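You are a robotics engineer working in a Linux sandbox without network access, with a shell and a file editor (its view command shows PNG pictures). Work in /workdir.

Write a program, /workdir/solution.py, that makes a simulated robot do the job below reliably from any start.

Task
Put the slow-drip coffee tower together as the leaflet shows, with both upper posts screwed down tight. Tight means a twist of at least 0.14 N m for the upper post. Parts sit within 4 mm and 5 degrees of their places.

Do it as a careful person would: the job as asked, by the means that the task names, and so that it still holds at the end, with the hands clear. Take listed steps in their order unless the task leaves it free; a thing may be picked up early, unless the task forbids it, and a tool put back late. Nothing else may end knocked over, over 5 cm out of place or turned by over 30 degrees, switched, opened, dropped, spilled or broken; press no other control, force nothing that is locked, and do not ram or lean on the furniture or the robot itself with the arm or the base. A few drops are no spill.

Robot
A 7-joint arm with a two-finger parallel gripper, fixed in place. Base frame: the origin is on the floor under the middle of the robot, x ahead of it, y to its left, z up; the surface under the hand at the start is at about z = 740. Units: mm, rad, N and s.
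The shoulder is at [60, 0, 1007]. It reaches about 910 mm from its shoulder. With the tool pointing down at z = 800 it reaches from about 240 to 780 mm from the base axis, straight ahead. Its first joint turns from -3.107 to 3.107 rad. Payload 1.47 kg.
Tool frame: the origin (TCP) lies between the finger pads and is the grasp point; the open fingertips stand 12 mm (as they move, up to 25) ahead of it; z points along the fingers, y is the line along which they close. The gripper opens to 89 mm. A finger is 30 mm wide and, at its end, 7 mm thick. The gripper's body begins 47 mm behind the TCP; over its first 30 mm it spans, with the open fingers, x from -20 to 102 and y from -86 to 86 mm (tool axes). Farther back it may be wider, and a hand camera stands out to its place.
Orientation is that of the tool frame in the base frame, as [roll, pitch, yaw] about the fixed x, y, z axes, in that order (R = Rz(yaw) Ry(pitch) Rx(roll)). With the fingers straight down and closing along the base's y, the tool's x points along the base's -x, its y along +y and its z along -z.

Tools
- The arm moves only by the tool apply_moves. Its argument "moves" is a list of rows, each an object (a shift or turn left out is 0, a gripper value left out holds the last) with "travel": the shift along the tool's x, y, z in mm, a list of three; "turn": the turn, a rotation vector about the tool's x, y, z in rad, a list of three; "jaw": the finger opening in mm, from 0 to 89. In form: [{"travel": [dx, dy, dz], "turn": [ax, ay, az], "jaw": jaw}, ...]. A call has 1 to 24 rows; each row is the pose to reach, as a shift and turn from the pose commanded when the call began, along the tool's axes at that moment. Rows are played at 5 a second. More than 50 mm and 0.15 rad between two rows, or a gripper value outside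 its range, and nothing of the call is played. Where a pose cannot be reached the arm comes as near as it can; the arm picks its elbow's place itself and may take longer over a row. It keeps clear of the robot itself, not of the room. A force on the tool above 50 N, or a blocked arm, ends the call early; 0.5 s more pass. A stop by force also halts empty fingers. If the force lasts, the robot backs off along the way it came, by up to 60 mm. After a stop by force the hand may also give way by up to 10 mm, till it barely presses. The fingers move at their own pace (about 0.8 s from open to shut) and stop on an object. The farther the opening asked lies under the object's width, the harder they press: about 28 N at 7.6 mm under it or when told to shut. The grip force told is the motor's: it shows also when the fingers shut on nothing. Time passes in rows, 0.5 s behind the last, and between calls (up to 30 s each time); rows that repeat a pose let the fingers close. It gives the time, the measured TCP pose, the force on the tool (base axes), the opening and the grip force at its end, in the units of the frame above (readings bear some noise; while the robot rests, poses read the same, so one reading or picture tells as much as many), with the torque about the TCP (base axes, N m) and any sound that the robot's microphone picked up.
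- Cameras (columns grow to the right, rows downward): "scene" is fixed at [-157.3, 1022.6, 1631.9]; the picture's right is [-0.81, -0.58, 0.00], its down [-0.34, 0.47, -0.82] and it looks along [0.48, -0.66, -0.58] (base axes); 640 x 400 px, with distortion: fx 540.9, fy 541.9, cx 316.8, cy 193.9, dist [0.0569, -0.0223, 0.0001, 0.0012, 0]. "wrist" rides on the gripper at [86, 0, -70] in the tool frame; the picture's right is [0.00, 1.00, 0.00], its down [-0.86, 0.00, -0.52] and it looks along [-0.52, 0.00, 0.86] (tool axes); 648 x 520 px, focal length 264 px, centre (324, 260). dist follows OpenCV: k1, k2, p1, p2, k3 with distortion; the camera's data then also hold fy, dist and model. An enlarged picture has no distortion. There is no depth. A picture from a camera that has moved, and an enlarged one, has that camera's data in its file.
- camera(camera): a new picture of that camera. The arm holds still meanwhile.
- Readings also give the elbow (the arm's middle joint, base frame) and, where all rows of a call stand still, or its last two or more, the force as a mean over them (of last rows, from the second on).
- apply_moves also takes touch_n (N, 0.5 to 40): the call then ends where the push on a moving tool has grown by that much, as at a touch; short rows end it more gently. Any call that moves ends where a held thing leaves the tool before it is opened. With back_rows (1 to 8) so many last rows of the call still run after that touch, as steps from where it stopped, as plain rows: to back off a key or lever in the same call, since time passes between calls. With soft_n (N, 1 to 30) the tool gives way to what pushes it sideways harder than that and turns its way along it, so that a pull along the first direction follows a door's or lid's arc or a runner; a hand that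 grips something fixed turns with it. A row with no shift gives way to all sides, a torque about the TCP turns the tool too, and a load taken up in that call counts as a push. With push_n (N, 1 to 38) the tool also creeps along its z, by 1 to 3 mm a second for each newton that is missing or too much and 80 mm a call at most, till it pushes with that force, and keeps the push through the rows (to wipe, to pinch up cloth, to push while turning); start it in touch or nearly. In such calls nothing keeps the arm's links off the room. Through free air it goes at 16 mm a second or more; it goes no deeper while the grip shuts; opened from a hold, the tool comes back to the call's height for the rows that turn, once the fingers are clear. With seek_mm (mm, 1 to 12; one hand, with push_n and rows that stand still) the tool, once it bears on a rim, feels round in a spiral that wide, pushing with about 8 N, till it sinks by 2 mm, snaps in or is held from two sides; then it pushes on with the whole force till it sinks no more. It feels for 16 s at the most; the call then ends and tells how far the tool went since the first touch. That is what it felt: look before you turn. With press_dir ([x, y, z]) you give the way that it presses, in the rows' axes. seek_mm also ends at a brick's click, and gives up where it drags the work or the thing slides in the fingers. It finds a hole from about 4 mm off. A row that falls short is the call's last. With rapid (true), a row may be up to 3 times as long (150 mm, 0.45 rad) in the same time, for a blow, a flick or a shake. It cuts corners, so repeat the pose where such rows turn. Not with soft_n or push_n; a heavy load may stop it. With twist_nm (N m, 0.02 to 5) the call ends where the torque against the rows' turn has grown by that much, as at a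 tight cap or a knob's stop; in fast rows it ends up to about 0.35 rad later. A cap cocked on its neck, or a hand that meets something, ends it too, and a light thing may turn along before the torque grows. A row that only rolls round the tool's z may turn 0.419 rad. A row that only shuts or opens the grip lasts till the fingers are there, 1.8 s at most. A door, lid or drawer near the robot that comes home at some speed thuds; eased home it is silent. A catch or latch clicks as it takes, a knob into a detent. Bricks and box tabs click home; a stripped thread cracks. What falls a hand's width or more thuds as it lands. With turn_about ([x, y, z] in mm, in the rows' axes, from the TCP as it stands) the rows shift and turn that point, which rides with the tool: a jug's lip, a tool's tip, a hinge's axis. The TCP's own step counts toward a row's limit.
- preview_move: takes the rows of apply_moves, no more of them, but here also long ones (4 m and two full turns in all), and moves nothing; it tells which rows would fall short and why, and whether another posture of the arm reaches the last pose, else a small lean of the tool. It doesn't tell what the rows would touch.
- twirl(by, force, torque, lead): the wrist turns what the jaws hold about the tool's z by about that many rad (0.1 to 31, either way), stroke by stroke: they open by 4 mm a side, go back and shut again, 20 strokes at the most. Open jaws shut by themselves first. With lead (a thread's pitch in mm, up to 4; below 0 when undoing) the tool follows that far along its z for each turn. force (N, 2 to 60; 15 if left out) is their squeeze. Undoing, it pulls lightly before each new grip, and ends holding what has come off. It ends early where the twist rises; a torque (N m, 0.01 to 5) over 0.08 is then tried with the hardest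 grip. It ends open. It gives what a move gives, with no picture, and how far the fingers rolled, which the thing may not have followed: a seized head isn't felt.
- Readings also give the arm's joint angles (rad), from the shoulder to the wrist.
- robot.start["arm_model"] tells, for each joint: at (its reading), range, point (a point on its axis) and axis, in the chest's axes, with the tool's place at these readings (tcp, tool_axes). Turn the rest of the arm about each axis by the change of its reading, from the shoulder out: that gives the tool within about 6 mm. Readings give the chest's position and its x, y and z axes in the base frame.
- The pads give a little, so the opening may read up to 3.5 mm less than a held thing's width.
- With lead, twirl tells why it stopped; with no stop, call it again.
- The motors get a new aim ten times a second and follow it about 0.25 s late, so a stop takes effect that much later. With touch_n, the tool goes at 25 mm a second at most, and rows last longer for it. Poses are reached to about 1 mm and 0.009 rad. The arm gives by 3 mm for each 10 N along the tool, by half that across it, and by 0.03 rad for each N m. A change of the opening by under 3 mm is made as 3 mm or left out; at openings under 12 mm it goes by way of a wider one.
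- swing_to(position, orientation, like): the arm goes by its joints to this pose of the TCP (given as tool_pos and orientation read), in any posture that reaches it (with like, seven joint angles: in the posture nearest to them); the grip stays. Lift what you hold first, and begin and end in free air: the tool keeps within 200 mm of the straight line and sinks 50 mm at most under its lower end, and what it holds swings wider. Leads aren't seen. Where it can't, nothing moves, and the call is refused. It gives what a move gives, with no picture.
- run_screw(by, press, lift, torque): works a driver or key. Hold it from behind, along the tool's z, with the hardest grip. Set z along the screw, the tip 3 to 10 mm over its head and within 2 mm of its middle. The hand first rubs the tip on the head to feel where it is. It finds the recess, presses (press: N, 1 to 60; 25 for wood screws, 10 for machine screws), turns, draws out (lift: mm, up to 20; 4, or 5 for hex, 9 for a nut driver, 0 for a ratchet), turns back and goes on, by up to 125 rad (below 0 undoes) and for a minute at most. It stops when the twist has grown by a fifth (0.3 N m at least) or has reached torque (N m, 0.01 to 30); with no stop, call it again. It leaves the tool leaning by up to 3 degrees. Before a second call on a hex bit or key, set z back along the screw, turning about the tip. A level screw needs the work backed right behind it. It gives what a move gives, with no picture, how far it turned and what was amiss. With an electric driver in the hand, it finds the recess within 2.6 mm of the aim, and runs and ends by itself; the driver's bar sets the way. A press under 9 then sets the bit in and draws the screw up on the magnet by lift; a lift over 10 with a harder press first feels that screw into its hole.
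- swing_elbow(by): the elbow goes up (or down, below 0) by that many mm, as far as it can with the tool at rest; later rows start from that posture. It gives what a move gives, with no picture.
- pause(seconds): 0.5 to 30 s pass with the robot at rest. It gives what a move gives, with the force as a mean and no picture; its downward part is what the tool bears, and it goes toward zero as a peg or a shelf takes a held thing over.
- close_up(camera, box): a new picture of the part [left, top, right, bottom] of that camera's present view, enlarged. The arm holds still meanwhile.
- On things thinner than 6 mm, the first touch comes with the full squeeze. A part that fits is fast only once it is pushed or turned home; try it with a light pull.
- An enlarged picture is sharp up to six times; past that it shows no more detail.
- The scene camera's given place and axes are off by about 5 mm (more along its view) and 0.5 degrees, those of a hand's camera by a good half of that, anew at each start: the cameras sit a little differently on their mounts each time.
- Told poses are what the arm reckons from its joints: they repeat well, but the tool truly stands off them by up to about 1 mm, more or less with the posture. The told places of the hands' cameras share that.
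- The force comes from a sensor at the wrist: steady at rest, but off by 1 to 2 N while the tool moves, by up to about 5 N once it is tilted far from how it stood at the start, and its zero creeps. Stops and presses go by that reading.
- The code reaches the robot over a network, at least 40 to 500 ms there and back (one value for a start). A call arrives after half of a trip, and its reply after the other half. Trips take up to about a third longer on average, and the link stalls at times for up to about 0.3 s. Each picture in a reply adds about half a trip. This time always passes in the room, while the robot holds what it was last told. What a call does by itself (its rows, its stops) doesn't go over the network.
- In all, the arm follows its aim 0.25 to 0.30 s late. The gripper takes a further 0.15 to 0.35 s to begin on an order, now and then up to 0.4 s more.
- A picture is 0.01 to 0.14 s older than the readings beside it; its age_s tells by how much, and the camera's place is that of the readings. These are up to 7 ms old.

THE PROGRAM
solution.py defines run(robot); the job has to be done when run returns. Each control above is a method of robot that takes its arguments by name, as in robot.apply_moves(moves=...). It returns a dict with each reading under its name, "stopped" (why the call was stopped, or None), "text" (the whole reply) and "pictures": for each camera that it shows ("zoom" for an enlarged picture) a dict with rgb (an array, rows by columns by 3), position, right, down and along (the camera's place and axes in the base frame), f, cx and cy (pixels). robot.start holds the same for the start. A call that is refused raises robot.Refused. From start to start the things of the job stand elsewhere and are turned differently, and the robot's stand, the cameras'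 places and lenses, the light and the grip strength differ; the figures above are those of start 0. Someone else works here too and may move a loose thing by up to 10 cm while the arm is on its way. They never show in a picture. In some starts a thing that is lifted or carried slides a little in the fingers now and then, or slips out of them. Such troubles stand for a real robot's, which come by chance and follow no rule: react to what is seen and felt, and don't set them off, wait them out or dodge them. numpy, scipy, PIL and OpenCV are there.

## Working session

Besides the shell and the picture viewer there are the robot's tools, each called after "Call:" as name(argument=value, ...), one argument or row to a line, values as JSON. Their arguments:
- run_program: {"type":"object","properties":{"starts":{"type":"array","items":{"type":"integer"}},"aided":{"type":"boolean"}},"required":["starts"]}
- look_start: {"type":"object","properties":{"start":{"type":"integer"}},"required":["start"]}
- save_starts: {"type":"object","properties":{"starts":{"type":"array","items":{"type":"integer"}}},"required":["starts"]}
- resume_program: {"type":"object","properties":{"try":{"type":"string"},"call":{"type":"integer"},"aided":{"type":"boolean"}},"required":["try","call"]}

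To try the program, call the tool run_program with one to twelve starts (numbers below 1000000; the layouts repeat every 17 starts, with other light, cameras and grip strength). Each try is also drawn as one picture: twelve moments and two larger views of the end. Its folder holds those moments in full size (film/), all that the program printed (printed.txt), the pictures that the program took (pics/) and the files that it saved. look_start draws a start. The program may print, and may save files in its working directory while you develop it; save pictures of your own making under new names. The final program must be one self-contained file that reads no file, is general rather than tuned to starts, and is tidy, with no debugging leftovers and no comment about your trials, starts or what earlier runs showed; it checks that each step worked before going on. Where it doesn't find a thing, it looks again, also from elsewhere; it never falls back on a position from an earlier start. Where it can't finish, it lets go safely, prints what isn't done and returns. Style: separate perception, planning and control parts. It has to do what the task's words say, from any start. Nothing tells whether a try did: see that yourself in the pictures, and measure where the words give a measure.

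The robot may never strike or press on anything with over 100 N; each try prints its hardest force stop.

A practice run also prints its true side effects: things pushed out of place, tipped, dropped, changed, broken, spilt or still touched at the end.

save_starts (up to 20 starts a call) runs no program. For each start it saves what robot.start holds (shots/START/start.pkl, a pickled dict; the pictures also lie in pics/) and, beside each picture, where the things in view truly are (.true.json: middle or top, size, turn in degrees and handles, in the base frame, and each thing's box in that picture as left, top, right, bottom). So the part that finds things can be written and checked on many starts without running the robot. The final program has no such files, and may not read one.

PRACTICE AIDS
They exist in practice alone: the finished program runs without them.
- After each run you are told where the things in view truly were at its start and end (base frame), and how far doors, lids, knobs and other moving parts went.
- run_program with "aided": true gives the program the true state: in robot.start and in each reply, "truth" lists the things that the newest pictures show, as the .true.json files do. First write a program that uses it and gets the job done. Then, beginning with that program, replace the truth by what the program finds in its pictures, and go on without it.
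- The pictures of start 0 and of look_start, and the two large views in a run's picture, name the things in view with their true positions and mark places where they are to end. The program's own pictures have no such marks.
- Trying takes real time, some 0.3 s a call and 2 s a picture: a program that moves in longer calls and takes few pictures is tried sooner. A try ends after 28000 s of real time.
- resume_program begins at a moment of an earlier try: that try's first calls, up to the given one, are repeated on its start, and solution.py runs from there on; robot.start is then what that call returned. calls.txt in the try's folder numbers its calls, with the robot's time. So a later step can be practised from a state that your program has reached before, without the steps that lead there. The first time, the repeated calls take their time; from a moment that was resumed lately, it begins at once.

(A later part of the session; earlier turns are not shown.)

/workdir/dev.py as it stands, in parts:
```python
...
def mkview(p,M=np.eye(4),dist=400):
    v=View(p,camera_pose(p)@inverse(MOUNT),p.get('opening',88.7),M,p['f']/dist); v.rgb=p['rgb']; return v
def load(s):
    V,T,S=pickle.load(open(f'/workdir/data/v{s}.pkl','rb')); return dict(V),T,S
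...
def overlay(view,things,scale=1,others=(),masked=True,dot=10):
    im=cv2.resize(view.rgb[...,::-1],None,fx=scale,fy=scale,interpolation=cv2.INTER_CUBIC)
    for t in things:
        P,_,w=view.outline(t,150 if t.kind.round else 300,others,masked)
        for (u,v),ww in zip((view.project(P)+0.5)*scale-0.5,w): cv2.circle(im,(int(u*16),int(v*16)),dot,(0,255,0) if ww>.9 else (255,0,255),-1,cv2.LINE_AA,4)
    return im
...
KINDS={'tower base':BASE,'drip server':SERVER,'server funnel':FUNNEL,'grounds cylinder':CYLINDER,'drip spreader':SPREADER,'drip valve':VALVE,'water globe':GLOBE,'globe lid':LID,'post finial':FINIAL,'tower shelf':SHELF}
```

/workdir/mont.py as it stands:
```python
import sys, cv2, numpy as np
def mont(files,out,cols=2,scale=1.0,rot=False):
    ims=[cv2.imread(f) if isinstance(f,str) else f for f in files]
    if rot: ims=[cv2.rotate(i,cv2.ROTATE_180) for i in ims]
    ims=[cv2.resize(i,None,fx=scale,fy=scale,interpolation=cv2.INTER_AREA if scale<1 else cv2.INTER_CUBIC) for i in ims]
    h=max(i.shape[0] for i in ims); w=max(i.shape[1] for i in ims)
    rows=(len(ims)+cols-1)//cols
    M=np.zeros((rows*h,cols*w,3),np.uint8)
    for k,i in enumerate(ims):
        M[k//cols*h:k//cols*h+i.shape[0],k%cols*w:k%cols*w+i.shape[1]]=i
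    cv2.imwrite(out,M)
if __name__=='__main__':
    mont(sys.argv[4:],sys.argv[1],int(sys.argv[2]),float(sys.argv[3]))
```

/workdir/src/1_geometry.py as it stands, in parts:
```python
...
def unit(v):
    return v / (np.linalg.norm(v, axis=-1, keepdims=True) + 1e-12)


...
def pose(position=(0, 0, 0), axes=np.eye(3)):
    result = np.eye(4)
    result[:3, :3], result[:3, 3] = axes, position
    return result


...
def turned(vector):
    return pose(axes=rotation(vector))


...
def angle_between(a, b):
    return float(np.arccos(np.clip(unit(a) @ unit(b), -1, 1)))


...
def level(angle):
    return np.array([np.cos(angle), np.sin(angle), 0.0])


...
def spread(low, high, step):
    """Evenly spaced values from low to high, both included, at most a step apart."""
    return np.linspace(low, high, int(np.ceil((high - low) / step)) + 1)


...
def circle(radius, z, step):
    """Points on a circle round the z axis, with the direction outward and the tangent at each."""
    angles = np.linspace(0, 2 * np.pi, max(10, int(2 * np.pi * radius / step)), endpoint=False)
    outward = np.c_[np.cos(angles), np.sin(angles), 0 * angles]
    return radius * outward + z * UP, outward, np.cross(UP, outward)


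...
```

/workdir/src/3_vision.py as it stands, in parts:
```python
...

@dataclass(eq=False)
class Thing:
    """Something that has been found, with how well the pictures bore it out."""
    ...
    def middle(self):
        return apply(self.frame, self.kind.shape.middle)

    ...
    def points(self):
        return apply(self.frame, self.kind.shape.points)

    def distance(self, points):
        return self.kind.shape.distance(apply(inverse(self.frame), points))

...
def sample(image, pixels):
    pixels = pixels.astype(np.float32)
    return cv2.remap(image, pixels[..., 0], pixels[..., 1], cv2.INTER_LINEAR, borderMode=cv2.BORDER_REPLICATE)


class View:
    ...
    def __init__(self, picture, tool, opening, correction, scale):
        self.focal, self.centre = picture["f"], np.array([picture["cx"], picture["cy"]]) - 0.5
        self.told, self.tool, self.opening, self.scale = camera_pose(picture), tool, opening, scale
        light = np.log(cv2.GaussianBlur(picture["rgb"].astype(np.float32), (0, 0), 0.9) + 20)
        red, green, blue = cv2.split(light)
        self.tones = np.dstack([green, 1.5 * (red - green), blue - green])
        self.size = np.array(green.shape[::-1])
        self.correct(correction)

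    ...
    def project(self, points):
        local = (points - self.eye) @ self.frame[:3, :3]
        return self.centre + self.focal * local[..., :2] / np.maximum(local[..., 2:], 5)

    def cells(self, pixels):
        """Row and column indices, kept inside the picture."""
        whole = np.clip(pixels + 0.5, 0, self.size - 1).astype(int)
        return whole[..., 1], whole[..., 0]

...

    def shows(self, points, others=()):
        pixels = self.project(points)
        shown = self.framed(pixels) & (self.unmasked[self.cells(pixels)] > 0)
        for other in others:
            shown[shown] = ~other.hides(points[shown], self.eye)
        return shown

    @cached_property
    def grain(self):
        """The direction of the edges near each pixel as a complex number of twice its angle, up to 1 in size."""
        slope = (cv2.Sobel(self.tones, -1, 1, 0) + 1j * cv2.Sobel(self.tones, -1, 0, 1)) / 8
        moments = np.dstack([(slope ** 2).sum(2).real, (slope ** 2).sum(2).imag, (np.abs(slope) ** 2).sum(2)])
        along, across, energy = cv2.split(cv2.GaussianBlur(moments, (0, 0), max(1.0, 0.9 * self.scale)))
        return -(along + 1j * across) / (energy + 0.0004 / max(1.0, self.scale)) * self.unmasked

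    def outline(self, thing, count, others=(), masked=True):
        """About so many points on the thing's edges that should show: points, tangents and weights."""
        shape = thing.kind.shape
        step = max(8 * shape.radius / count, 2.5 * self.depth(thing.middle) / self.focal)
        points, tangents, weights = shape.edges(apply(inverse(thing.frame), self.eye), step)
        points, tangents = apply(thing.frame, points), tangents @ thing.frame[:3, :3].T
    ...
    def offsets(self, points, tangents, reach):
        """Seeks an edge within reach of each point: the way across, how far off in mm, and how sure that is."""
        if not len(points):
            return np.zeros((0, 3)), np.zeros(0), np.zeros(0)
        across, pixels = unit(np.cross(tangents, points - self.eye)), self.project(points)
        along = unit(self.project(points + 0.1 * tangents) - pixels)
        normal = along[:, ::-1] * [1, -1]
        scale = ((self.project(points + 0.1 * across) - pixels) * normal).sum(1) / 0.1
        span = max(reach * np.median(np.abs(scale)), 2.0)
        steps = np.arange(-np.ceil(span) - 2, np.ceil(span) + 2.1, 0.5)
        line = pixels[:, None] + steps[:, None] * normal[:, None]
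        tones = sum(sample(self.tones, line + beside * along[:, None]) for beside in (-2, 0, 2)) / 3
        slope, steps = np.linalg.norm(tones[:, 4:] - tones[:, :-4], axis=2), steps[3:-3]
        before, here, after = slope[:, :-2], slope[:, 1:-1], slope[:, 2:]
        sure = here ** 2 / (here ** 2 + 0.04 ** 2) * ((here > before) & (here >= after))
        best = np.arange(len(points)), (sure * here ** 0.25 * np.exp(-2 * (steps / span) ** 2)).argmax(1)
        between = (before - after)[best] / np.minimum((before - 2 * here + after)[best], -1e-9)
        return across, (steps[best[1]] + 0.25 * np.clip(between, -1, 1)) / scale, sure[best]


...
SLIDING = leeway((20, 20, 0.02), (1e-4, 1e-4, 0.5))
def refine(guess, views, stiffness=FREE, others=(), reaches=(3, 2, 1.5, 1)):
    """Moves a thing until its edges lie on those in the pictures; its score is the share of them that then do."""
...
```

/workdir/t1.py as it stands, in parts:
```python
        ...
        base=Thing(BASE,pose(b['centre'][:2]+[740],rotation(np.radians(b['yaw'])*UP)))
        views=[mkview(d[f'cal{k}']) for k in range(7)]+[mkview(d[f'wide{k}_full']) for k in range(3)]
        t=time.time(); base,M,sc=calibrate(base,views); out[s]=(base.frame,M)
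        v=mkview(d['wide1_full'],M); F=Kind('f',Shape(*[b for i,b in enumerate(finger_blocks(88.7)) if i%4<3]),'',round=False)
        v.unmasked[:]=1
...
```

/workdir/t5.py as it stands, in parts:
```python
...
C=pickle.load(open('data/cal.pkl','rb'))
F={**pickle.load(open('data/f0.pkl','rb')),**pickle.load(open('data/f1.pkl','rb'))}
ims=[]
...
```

View /workdir/tmp/a.png

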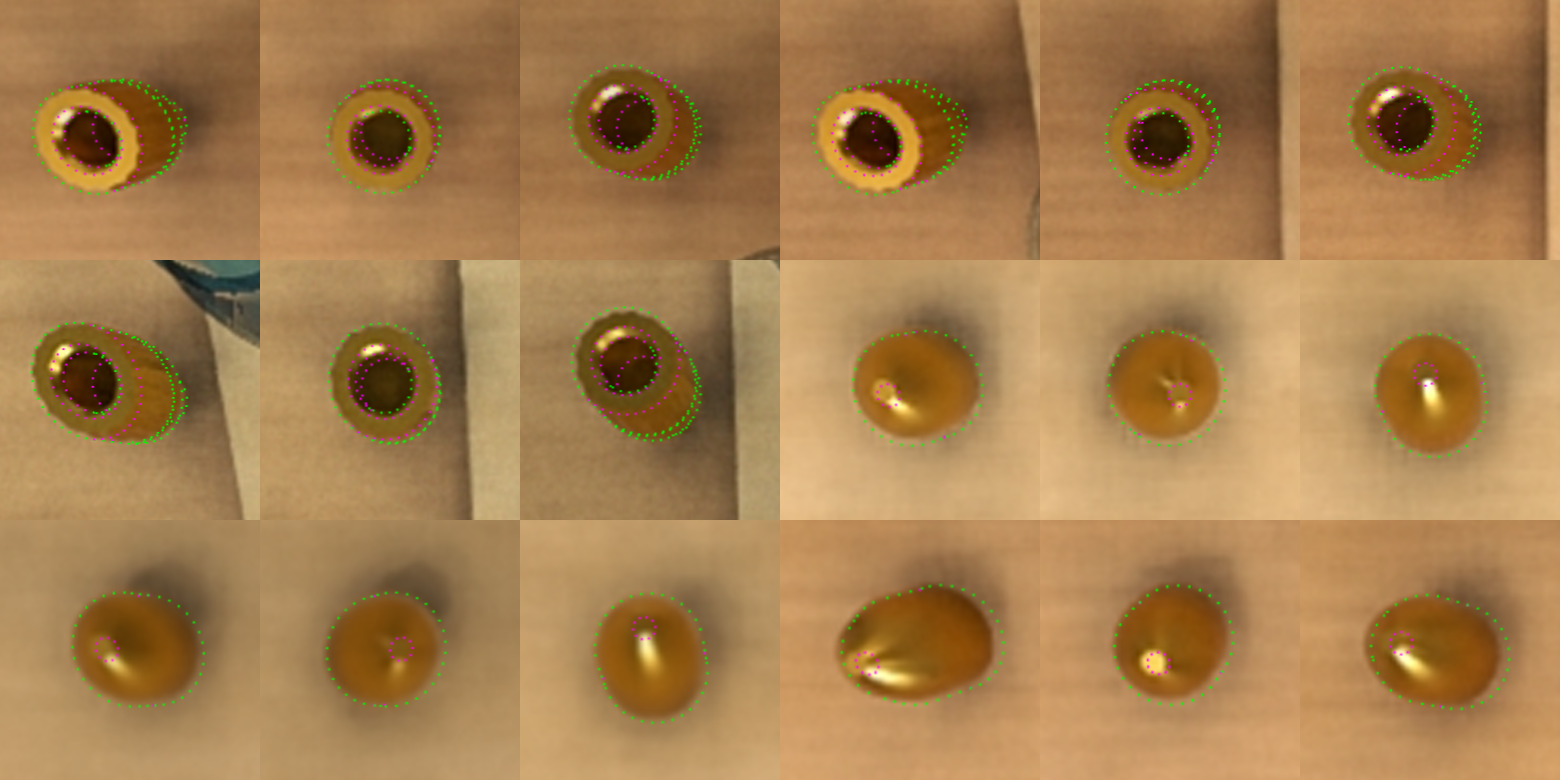

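View /workdir/tmp/b.png

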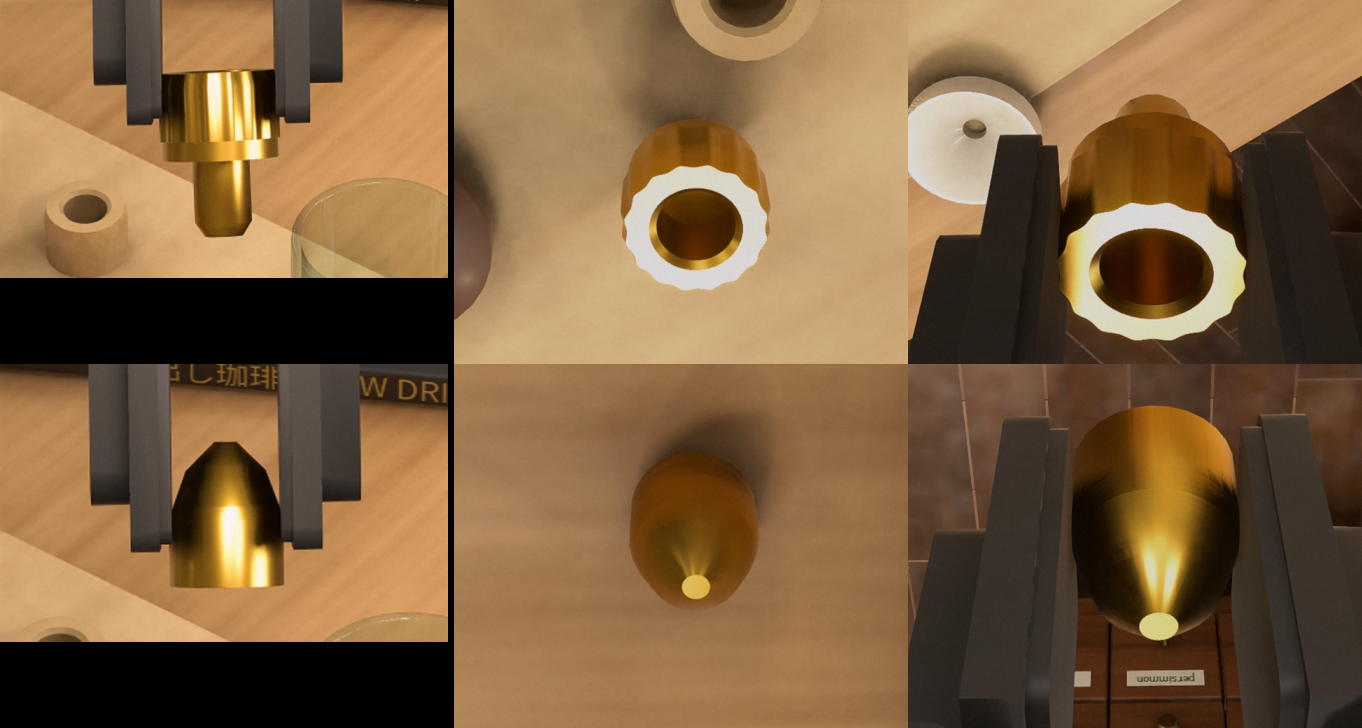

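```bash
cd /workdir && python3 - <<'EOF'
s=open('src/3_vision.py').read()
s=s.replace('''        light = np.log(cv2.GaussianBlur(picture["rgb"].astype(np.float32), (0, 0), 0.9) + 20)
        red, green, blue = cv2.split(light)
        self.tones = np.dstack([green, 1.5 * (red - green), blue - green])
        self.size = np.array(green.shape[::-1])
''','''        self.light = cv2.GaussianBlur(picture["rgb"].astype(np.float32), (0, 0), 0.8) + 20
        self.size = np.array(self.light.shape[1::-1])
''')
s=s.replace('''    @cached_property
    def grain(self):''','''    @cached_property
    def tones(self):
        return np.log(self.light) @ OPPONENTS

    @cached_property
    def grain(self):''')
s=s.replace('''        tones = sum(sample(self.tones, line + beside * along[:, None]) for beside in (-2, 0, 2)) / 3
''','''        light = sum(sample(self.light, line + beside * along[:, None]) for beside in (-2, 0, 2))**GAMMA
        tones = light / light.mean(1, keepdims=True) @ OPPONENTS / GAMMA
''')
s=s.replace('''@dataclass(eq=False)
class Thing:''','''OPPONENTS = np.array([[0, 1.5, 0], [1, -1.5, -1], [0, 0, 1]], np.float32)  # rgb to brightness, redness, blueness


@dataclass(eq=False)
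class Thing:''')
open('src/3_vision.py','w').write(s)
EOF
cat > t6.py <<'EOF'
from dev import *
import dev
C=pickle.load(open('data/cal.pkl','rb'))
cases=[]
for s in range(17):
    d,T,S=load(s); B,M=C[s]; V=[mkview(d['L'+str(k)],M) for k in range(3)]
    for tr in T[1:9]:
        if tr['tilt']==0: cases.append((s,KINDS[tr['name']],tr,V))
for g in (0.3,1,1.6,2.2):
    dev.GAMMA=g; res={}
    for s,k,tr,V in cases:
        t=refine(Thing(k,pose(tr['centre'][:2]+[tr['foot_top_z'][0]])),V,SLIDING,reaches=(2,1.5))
        o=[]
        for v in V:
            P,tn,w=v.outline(t,120); a,dd,su=v.offsets(P,tn,1.5)
            out=np.sign(t.distance(P+a)-t.distance(P-a)); m=(w>.9)&(su>.5); o+=list((dd*out)[m])
        f=refine(t,V,reaches=(2,1.5,1))
        res.setdefault(k.name,[]).append((np.median(o),t.score,np.degrees(angle_between(f.axis,UP)),f.middle[2]-t.middle[2]))
    print(g)
    for k,r in res.items(): r=np.array(r); print('  ',k,r.mean(0),r.std(0))
EOF
python3 t6.py
```

```text
0.3
   server [-0.09  0.6   0.22 -0.44] [0.05 0.05 0.13 0.84]
   funnel [0.14 0.72 1.72 0.8 ] [0.08 0.05 0.72 0.58]
   cylinder [0.06 0.66 0.37 0.15] [0.05 0.04 0.1  0.55]
   spreader [-0.23  0.62  1.36 -0.01] [0.11 0.05 0.29 0.82]
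   valve [-0.53  0.47  3.99 -1.3 ] [0.16 0.03 1.34 1.14]
   globe [0.11 0.67 0.61 0.5 ] [0.05 0.04 0.2  0.44]
   lid [-0.23  0.71  0.78 -0.5 ] [0.04 0.05 0.17 0.6 ]
   finial [-0.9   0.35  7.42 -1.3 ] [0.16 0.03 3.45 1.93]
1
   server [-0.06  0.6   0.2  -0.39] [0.05 0.05 0.12 0.84]
   funnel [0.03 0.75 1.14 0.49] [0.07 0.05 0.44 0.57]
   cylinder [0.07 0.67 0.33 0.24] [0.04 0.04 0.1  0.55]
   spreader [-0.24  0.62  1.51 -0.02] [0.1  0.04 0.28 0.72]
   valve [-0.42  0.52  3.51 -1.38] [0.12 0.02 1.1  0.78]
   globe [0.2  0.66 0.71 0.7 ] [0.05 0.04 0.19 0.43]
   lid [-0.13  0.73  0.81 -0.22] [0.04 0.04 0.17 0.61]
   finial [-0.7   0.45  5.96 -1.43] [0.09 0.06 2.52 1.88]
1.6
   server [-0.03  0.59  0.22 -0.35] [0.05 0.05 0.12 0.83]
   funnel [-0.07  0.76  0.74  0.26] [0.07 0.05 0.3  0.54]
   cylinder [0.09 0.68 0.29 0.31] [0.04 0.04 0.1  0.55]
   spreader [-0.26  0.6   1.67 -0.01] [0.1  0.04 0.35 0.66]
   valve [-0.33  0.55  3.09 -1.47] [0.1  0.02 0.86 0.61]
   globe [0.26 0.64 0.73 0.85] [0.05 0.04 0.21 0.43]
   lid [-0.06  0.73  0.85 -0.  ] [0.04 0.04 0.22 0.61]
   finial [-0.54  0.55  4.28 -1.23] [0.08 0.06 1.98 1.47]
2.2
   server [-0.    0.59  0.27 -0.31] [0.05 0.05 0.14 0.82]
   funnel [-0.15  0.74  0.6   0.06] [0.08 0.05 0.32 0.51]
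   cylinder [0.1  0.68 0.26 0.38] [0.04 0.04 0.1  0.56]
   spreader [-0.27  0.59  1.75  0.01] [0.1  0.03 0.5  0.63]
   valve [-0.24  0.57  2.48 -1.51] [0.09 0.04 0.72 0.58]
   globe [0.31 0.61 0.77 1.  ] [0.05 0.03 0.2  0.44]
   lid [0.01 0.72 0.92 0.17] [0.03 0.04 0.3  0.61]
   finial [-0.4   0.63  3.09 -1.08] [0.07 0.06 1.46 1.07]
```

```bash
cd /workdir && python3 - <<'EOF'
s=open('src/3_vision.py').read()
s=s.replace('''cv2.GaussianBlur(picture["rgb"].astype(np.float32), (0, 0), 0.8) + 20''','''cv2.GaussianBlur((picture["rgb"].astype(np.float32) + 20) ** 2, (0, 0), 0.8)''')
s=s.replace("for beside in (-2, 0, 2))**GAMMA","for beside in (-2, 0, 2))").replace(" @ OPPONENTS / GAMMA"," @ OPPONENTS")
s=s.replace("OPPONENTS = np.array([[0, 1.5, 0], [1, -1.5, -1], [0, 0, 1]], np.float32)  # rgb to brightness, redness, blueness","OPPONENTS = np.float32([[0, 1.5, 0], [1, -1.5, -1], [0, 0, 1]]) / 2    # light to brightness, redness, blueness")
open('src/3_vision.py','w').write(s)
EOF
sed -i 's/for g in (0.3,1,1.6,2.2)/for g in (2,)/' t6.py; python3 t6.py; python3 t1.py | tail -17 | awk 'NR%3==0'
cat > t7.py <<'EOF'
from dev import *
C=pickle.load(open('data/cal.pkl','rb'))
F={**pickle.load(open('data/f0.pkl','rb')),**pickle.load(open('data/f1.pkl','rb'))}
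K={k.name:k for k in KINDS.values()}
ims=[]; px={}; res=[]
for s in range(17):
    d,T,S=load(s); B,M=C[s]; W=[mkview(d[f'wide{k}_full'],M) for k in range(3)]
    P=np.array([60*X+r*level(a)+740*UP for r in spread(380,650,10) for a in spread(0,0.8,0.02)])
    ref=np.median(np.vstack([v.tones[v.cells(v.project(P[v.shows(P)]))] for v in W]),0)
    V=[mkview(d[k],M) for k in ('L0','L1','L2')]
    sh=[Thing(SHELF,r[2]) for r in F[s] if r[1]=='shelf'][0]
    fr=pose(np.r_[sh.frame[:2,3],740],sh.frame[:3,:3])
    if fr[:3,1]@fr[:3,3]<0: fr=fr@turned(np.pi*UP)
    bd=Thing(BOARDS[1],fr); 
    if s in (0,4): ims.append(overlay(V[s//4*2],[bd,sh],1.5))
    things=[Thing(K[r[1]],r[2]) for r in F[s] if r[0]<10]+[Thing(BASE,B),Thing(POST,fr@pose([-85,-73,10]))]
    if s in (0,4): ims[-1]=overlay(V[s//4*2],[bd,sh,things[-1]],1.5)
    for v in V:
        allm=np.zeros(v.size[::-1],np.uint8)
        for t in things:
            m=np.zeros(v.size[::-1],np.uint8); pts=t.points if t.kind is not BASE else t.points[t.kind.shape.points[:,2]<12]
            cv2.fillConvexPoly(m,cv2.convexHull(v.project(pts).astype(np.int32)),1); allm|=m
            m=cv2.erode(m,np.ones((5,5),np.uint8))&v.unmasked
            if m.any(): x=v.tones[m>0]-ref; px.setdefault(t.kind.name,[]).append(x[np.random.randint(len(x),size=200)])
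        m=np.zeros(v.size[::-1],np.uint8); cv2.fillConvexPoly(m,cv2.convexHull(v.project(bd.points+0).astype(np.int32)),1)
        m=cv2.dilate(m,np.ones((61,61),np.uint8))&(1-cv2.dilate(allm,np.ones((5,5),np.uint8)))&v.unmasked
        x=v.tones[m>0]-ref; px.setdefault('wood',[]).append(x[np.random.randint(len(x),size=1000)])
    res.append(ref)
print(np.array(res).mean(0),np.array(res).std(0))
mont(ims,'tmp/a.png',2); px={k:np.vstack(v) for k,v in px.items()}; pickle.dump(px,open('data/px.pkl','wb'))
im=np.full((700,1500,3),255,np.uint8); cols=[(0,200,0),(200,200,200),(0,0,0),(255,120,120),(0,200,255),(160,120,0),(0,0,160),(0,120,255),(255,0,255),(90,90,90),(0,0,255),(150,200,230)]
for (k,x),c in list(zip(px.items(),cols))[::-1]:
    for p in x[np.random.randint(len(x),size=3000 if k=='wood' else 1000)]:
        cv2.circle(im,(int(450+p[1]*330),int(300-p[2]*300)),1,c,-1); cv2.circle(im,(int(1150+p[2]*300),int(150-p[0]*300)),1,c,-1)
for i,(k,c) in enumerate(zip(px,cols)): cv2.putText(im,k,(5,20+22*i),0,.7,c,2); print(k,np.percentile(px[k],[15,50,85],axis=0).T.round(2).tolist())
cv2.imwrite('tmp/b.png',im)
EOF
python3 t7.py
```

```text
2
   server [-0.04  0.59  0.2  -0.38] [0.05 0.05 0.12 0.83]
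   funnel [-0.03  0.75  0.89  0.32] [0.07 0.05 0.3  0.55]
   cylinder [0.09 0.67 0.31 0.28] [0.04 0.04 0.11 0.55]
   spreader [-0.27  0.6   1.69  0.05] [0.1  0.03 0.44 0.63]
   valve [-0.33  0.55  2.86 -1.42] [0.09 0.02 0.79 0.57]
   globe [0.26 0.64 0.76 0.81] [0.06 0.04 0.17 0.45]
   lid [-0.08  0.73  0.88 -0.07] [0.04 0.04 0.22 0.59]
   finial [-0.54  0.55  4.23 -1.2 ] [0.08 0.06 2.01 1.49]
2 [ 0.7  -0.15 -0.17] [-0.59 -3.66  4.73] [-0.01  0.33  0.15] 0.53 [ 0.    0.15 -0.49] 0.47 0.7
5 [ 0.05  0.18 -0.6 ] [ 0.34 -2.44 -2.3 ] [0.05 0.01 0.04] 0.48 [ 0.   -0.71 -1.16] 0.51 0.7
8 [-0.55  0.65 -1.67] [ 0.37 -0.36  6.64] [-0.15  0.03  0.13] 0.49 [ 0.    0.05 -0.37] 0.49 0.7
11 [-0.86  0.97 -0.73] [-0.88  1.84 -1.41] [-0.12  0.06  0.08] 0.48 [ 0.   -0.08 -0.93] 0.53 0.6
14 [ 0.05  0.16 -0.94] [ 0.82 -0.57 -4.35] [0.13 0.12 0.09] 0.52 [ 0.    0.01 -0.83] 0.51 0.6
[ 5.09  0.32 -0.34] [0.08 0.06 0.02]
server [[-0.2, -0.02, 0.1], [-0.17, -0.08, -0.01], [-0.06, -0.01, 0.03]]
funnel [[0.24, 0.36, 0.47], [-0.29, -0.25, -0.2], [0.21, 0.23, 0.26]]
cylinder [[-0.88, -0.72, -0.3], [-0.09, -0.02, 0.04], [-0.0, 0.14, 0.19]]
spreader [[-0.37, -0.17, 0.11], [-0.29, -0.23, -0.13], [0.18, 0.25, 0.28]]
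valve [[-0.99, -0.4, -0.09], [0.02, 0.12, 0.29], [-0.64, -0.53, -0.39]]
globe [[-0.9, -0.63, -0.4], [-0.64, -0.44, -0.23], [0.12, 0.21, 0.31]]
lid [[-0.87, -0.68, -0.46], [0.04, 0.12, 0.19], [0.06, 0.11, 0.16]]
finial [[-0.56, -0.44, -0.22], [0.11, 0.27, 0.35], [-0.81, -0.68, -0.43]]
shelf [[-0.91, -0.77, -0.65], [0.09, 0.15, 0.21], [0.03, 0.07, 0.11]]
base [[-1.11, -0.87, -0.71], [-0.29, -0.22, 0.06], [-0.02, 0.28, 0.31]]
post [[-0.84, -0.67, -0.37], [0.09, 0.16, 0.24], [-0.4, -0.03, 0.04]]
wood [[-0.21, 0.05, 0.21], [-0.08, -0.02, 0.08], [-0.05, 0.0, 0.03]]
```

View /workdir/tmp/a.png

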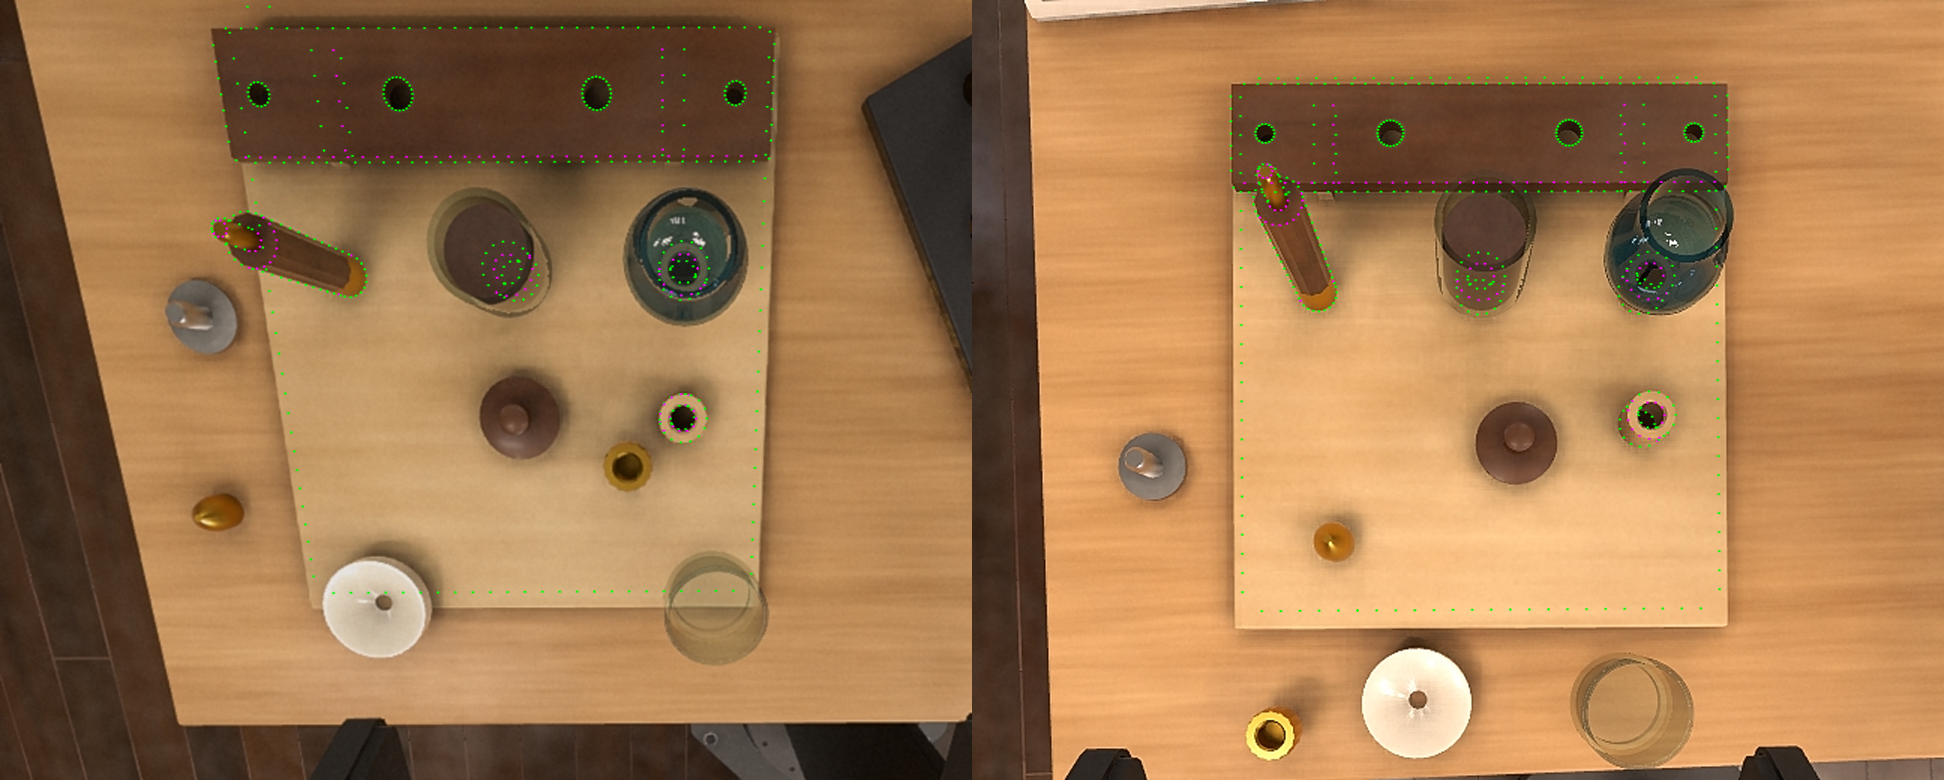

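View /workdir/tmp/b.png

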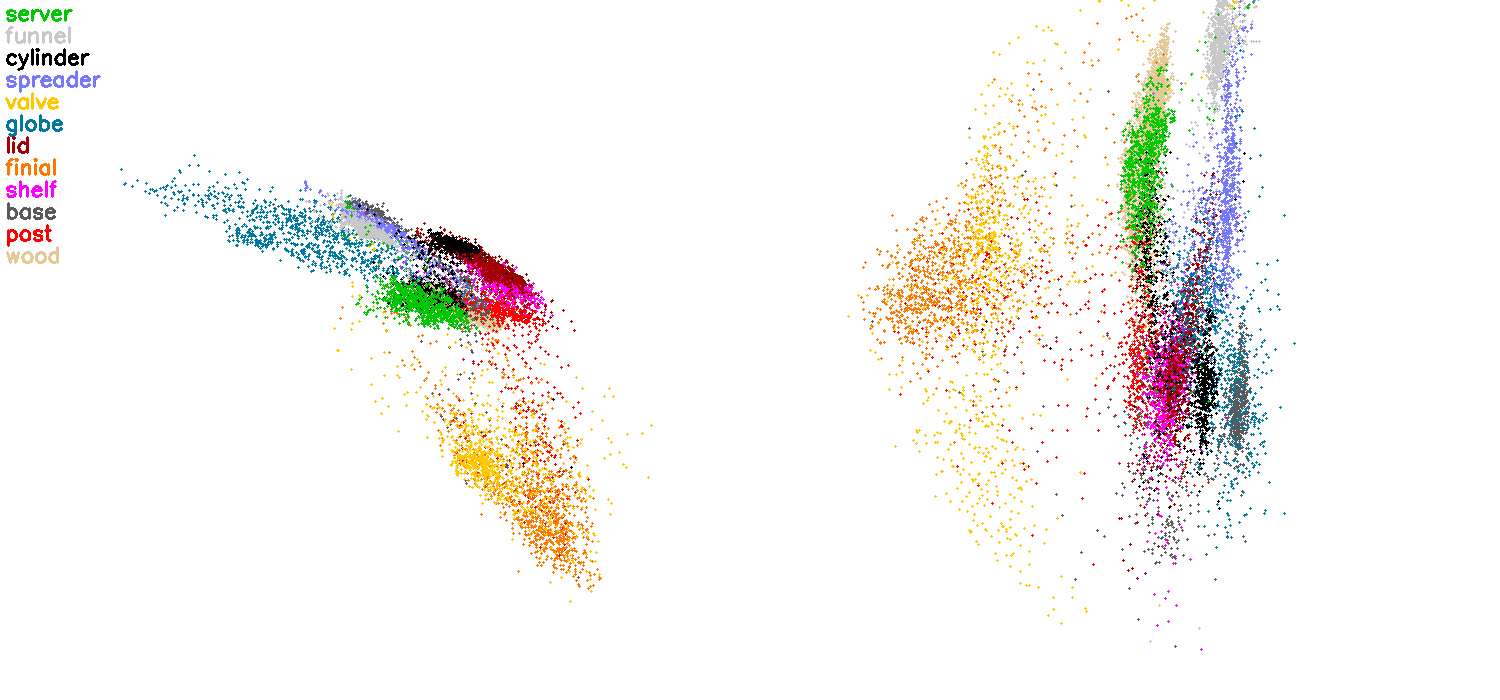

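```bash
cd /workdir && cat > t8.py <<'EOF'
from dev import *
C=pickle.load(open('data/cal.pkl','rb'))
F={**pickle.load(open('data/f0.pkl','rb')),**pickle.load(open('data/f1.pkl','rb'))}
ims=[]
for s in range(17):
    d,T,S=load(s); B,M=C[s]; W=[mkview(d[k],M) for k in ('wide0_full','wide1_full','wide2_full','L2_full','R2_full')]
    th=0 if T[9]['centre'][1]<500 else np.pi/4; e,n=level(th),level(th+np.pi/2)
    u,v=np.meshgrid(np.arange(650,-550,-3.),np.arange(1000,250,-3.)); P=(u[...,None]*n+v[...,None]*e+740*UP).reshape(-1,3)
    best=np.full(len(P),1e9); out=np.zeros((len(P),3),np.uint8)
    for w in W:
        ok=w.shows(P); dist=np.linalg.norm(P-w.eye,axis=1); m=ok&(dist<best); best[m]=dist[m]; out[m]=w.rgb[w.cells(w.project(P[m]))][:,::-1]
    im=out.reshape(*u.shape,3).copy(); cv2.putText(im,str(s),(5,20),0,.7,(0,255,0),2); ims.append(im)
d,T,S=load(0)
mont(ims,'tmp/a.png',5)
mont([d[k]['rgb'][...,::-1] for k in ('wide0_full','R1_full','L2_full')],'tmp/b.png',3)
EOF
python3 t8.py
```

```text
(no output)
```

View /workdir/tmp/a.png

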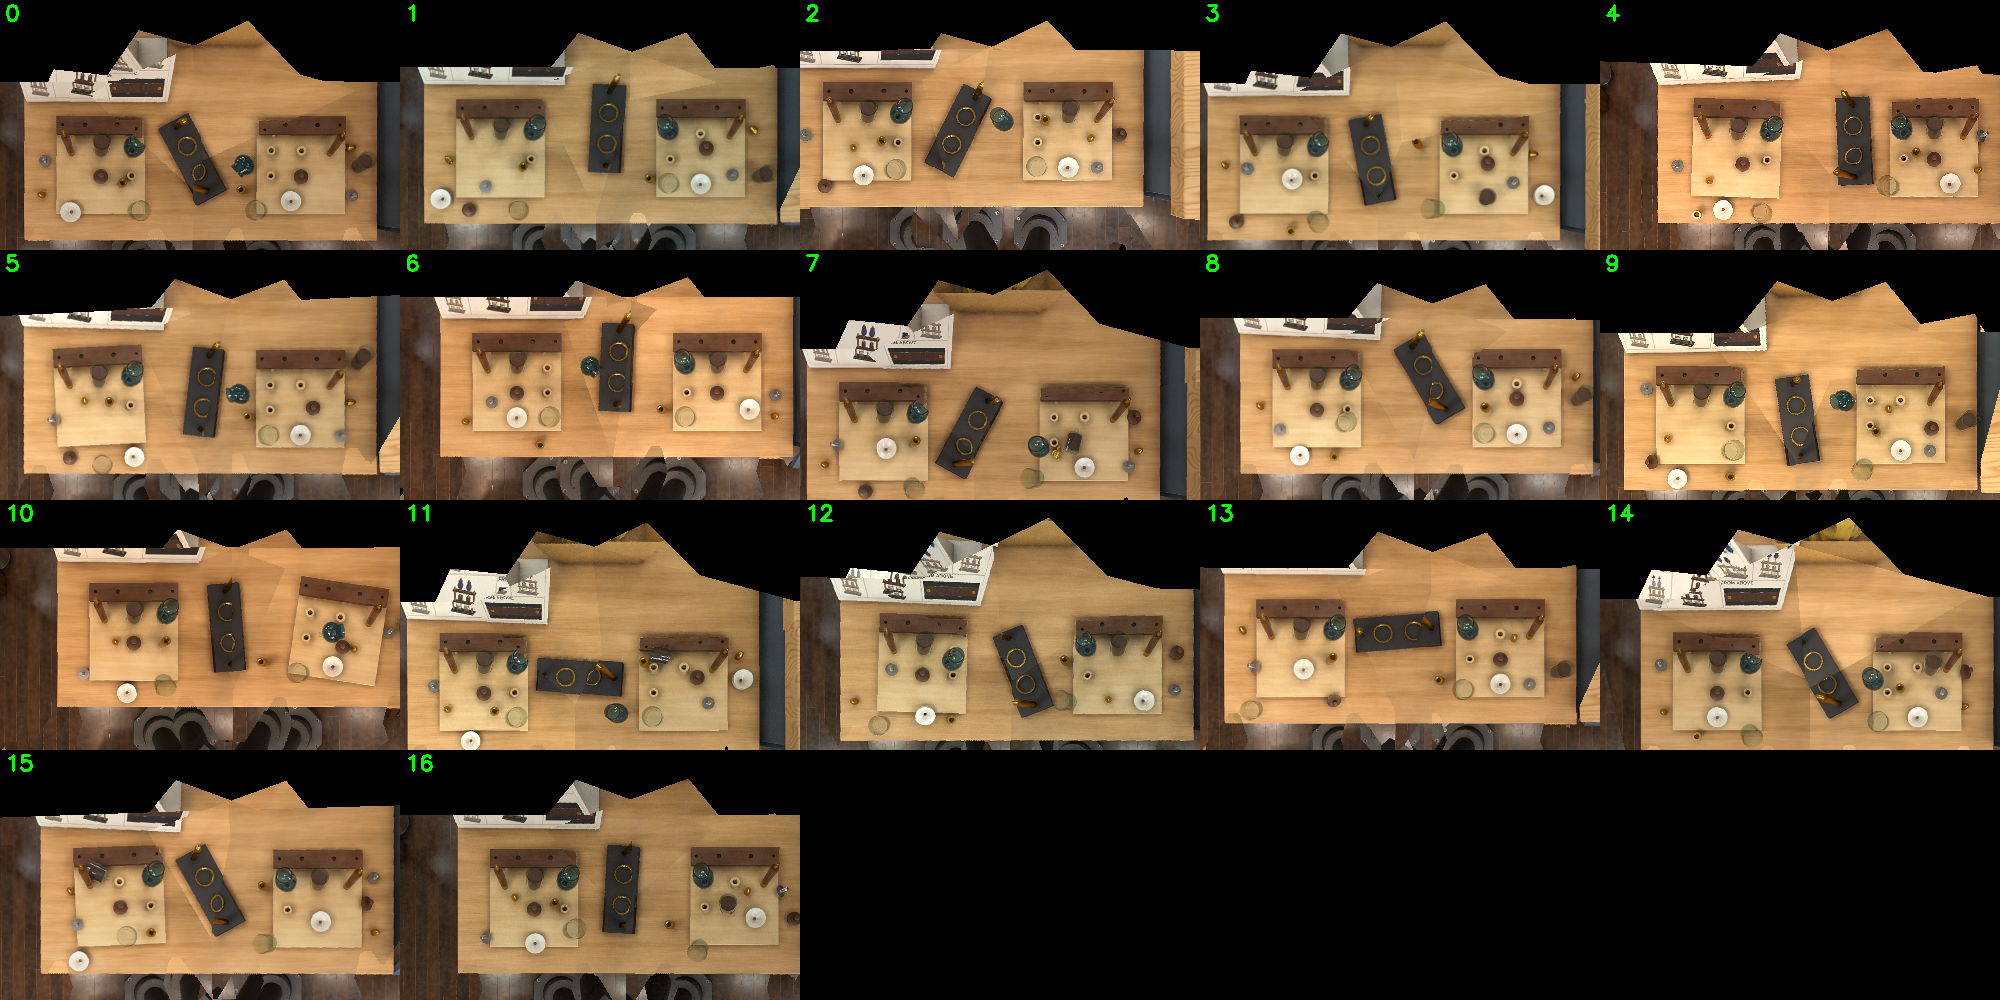

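View /workdir/tmp/b.png

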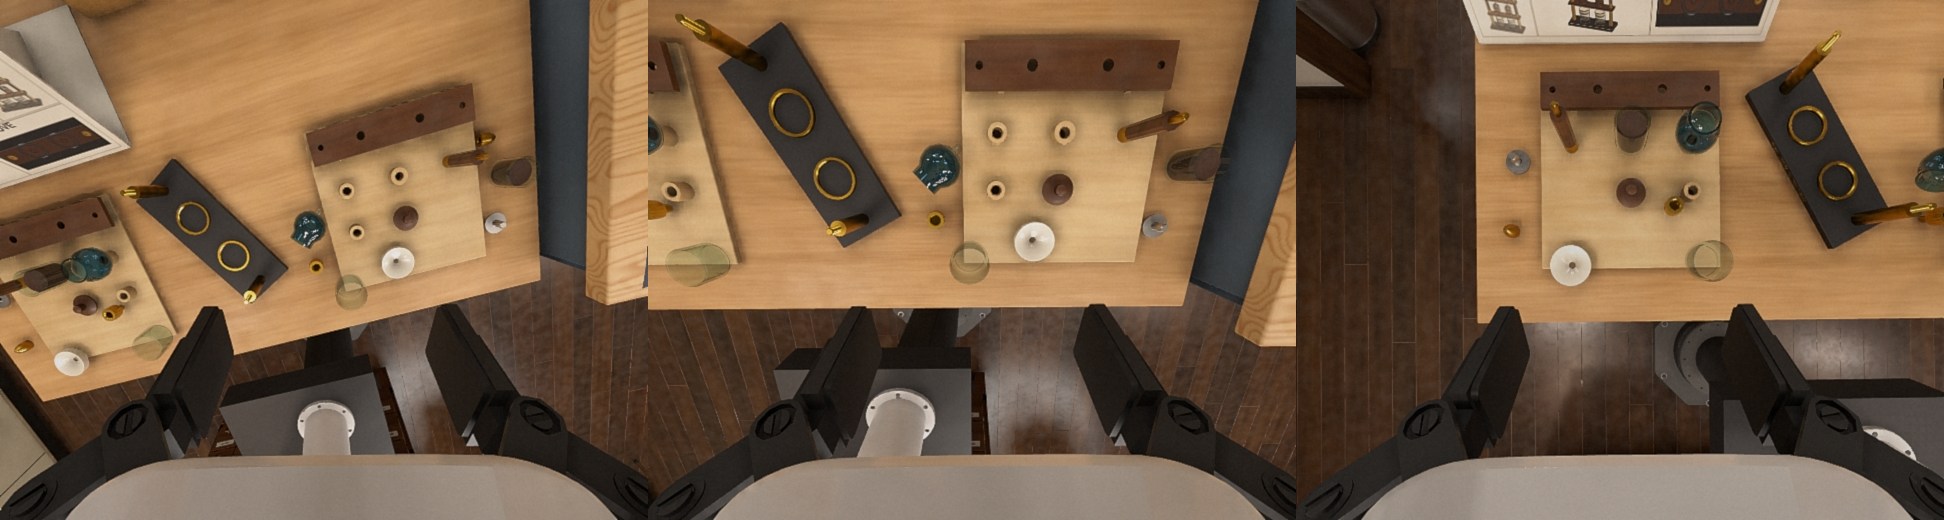

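```bash
cd /workdir && cat > t9.py <<'EOF'
from dev import *
C=pickle.load(open('data/cal.pkl','rb')); d,T,S=load(0); M=C[0][1]
def ray(v,p): return v.eye,unit(v.frame[:3,:3]@np.r_[(np.array(p)-v.centre)/v.focal,1])
def tri(*rs):
    A=sum(np.eye(3)-np.outer(r,r) for e,r in rs); b=sum((np.eye(3)-np.outer(r,r))@e for e,r in rs); P=np.linalg.solve(A,b); return P,[np.linalg.norm(np.cross(P-e,r)).round(1) for e,r in rs]
a,b,c=[mkview(d[k],M) for k in ('wide0_full','R1_full','L2_full')]
print('table corner',tri(ray(a,(540,280)),ray(b,(534,305))))
print('counter',tri(ray(a,(588,297)),ray(b,(588,333))),tri(ray(a,(608,304)),ray(b,(614,346))))
P,_=tri(ray(a,(130,147)),ray(c,(1767-1296,40))); print('leaflet corner',P)
e=np.array([-157.3, 1022.6, 1631.9]); R=np.c_[[-0.81,-0.58,0],[-0.34,0.47,-0.82],[0.48,-0.66,-0.58]]
r=R@np.r_[(np.array([200,107])-[316.8,193.9])/541,1]; print('leaflet top',e+r*(P[1]-e[1])/r[1])
import time
V,_,_=pickle.load(open('data/v7.pkl','rb'))
for k,v in V:
    if k.endswith('full'): print(k,v['p'].round(),v['q'])
print(S['arm_model'])
EOF
python3 t9.py
```

```text
table corner (array([ 284.  , -472.92,  747.14]), [np.float64(0.7), np.float64(0.7)])
counter (array([ 278.26, -491.28,  819.87]), [np.float64(0.6), np.float64(0.6)]) (array([ 281.17, -490.91,  851.76]), [np.float64(0.4), np.float64(0.4)])
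leaflet corner [691.32 146.77 749.33]
leaflet top [860.91 146.77 988.55]
wide0_full [ 499. -117. 1111.] [-0.25 -0.28 -0.01  1.99 -0.01  1.18  0.01]
wide1_full [ 470.  192. 1110.] [ 0.09 -0.3   0.3   2.    0.1   1.18 -0.08]
wide2_full [ 252.  410. 1111.] [ 0.42 -0.35  0.58  1.99  0.25  1.2  -0.2 ]
L0_full [ 364.  325. 1041.] [ 0.03 -0.35  0.77  2.13  0.07  1.09  0.77]
L1_full [ 364.  505. 1040.] [ 0.36  0.45  0.98  1.48 -0.63  1.37  1.4 ]
L2_full [ 284.  414. 1025.] [ 0.19 -0.33  0.99  2.18 -0.28  0.94  1.33]
R0_full [ 363. -249. 1045.] [ 0.32 -0.75 -0.83  2.29 -0.47  1.2  -0.29]
R1_full [ 364.  -69. 1040.] [ 0.31 -0.88 -0.41  2.54 -0.34  1.2   0.09]
R2_full [ 283. -160. 1024.] [ 0.02 -1.45 -0.66  2.8  -0.55  1.18 -0.2 ]
cal0_full [453. 143. 991.] [-0.11 -0.2   0.43  2.17  0.09  1.16  2.12]
cal1_full [452. 142. 990.] [ 0.03 -0.2   0.29  2.18  0.06  1.16  0.69]
cal2_full [452. 143. 990.] [ 0.17 -0.19  0.17  2.17  0.03  1.16 -0.78]
cal3_full [452. 143. 990.] [ 0.29 -0.19  0.05  2.18  0.01  1.15 -2.21]
cal4_full [453. 208. 968.] [ 0.36  0.08  0.28  1.93 -0.3   1.36 -0.81]
cal5_full [368. 111. 956.] [ 0.23 -0.91  0.14  2.96  0.21  0.58 -0.15]
cal6_full [495.  95. 969.] [-0.12  0.08  0.2   1.93  0.26  1.35  0.85]
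{'at': [1.41023, -0.77702, -0.84823, 2.03767, -0.55641, 1.66365, -2.46807], 'range': [[-3.05433, 3.05433], [-2.02458, 2.05949], [-3.05433, 3.05433], [-0.05236, 3.15905], [-3.05433, 3.05433], [-1.65806, 3.10669], [-3.05433, 3.05433]], 'point': [[60.0, 0.0, 0.0], [60.0, 0.0, 0.0], [27.2, -202.8, 208.9], [70.0, -184.7, 233.2], [357.5, -8.1, 330.7], [357.5, -8.1, 330.7], [416.9, 39.3, 233.7]], 'axis': [[0.0, 0.0, 1.0], [-0.9871, 0.1598, 0.0], [-0.1121, -0.6922, 0.713], [-0.5674, 0.6336, 0.5259], [0.7789, 0.6202, 0.0932], [-0.6229, 0.7823, 0.0002], [0.0002, 0.0004, -1.0]], 'slides': [False, False, False, False, False, False, False], 'tcp': [417.0, 39.3, 83.9], 'tool_axes': [[-1.0, 0.001, -0.0002], [0.001, 1.0, 0.0004], [0.0002, 0.0004, -1.0]]}
```

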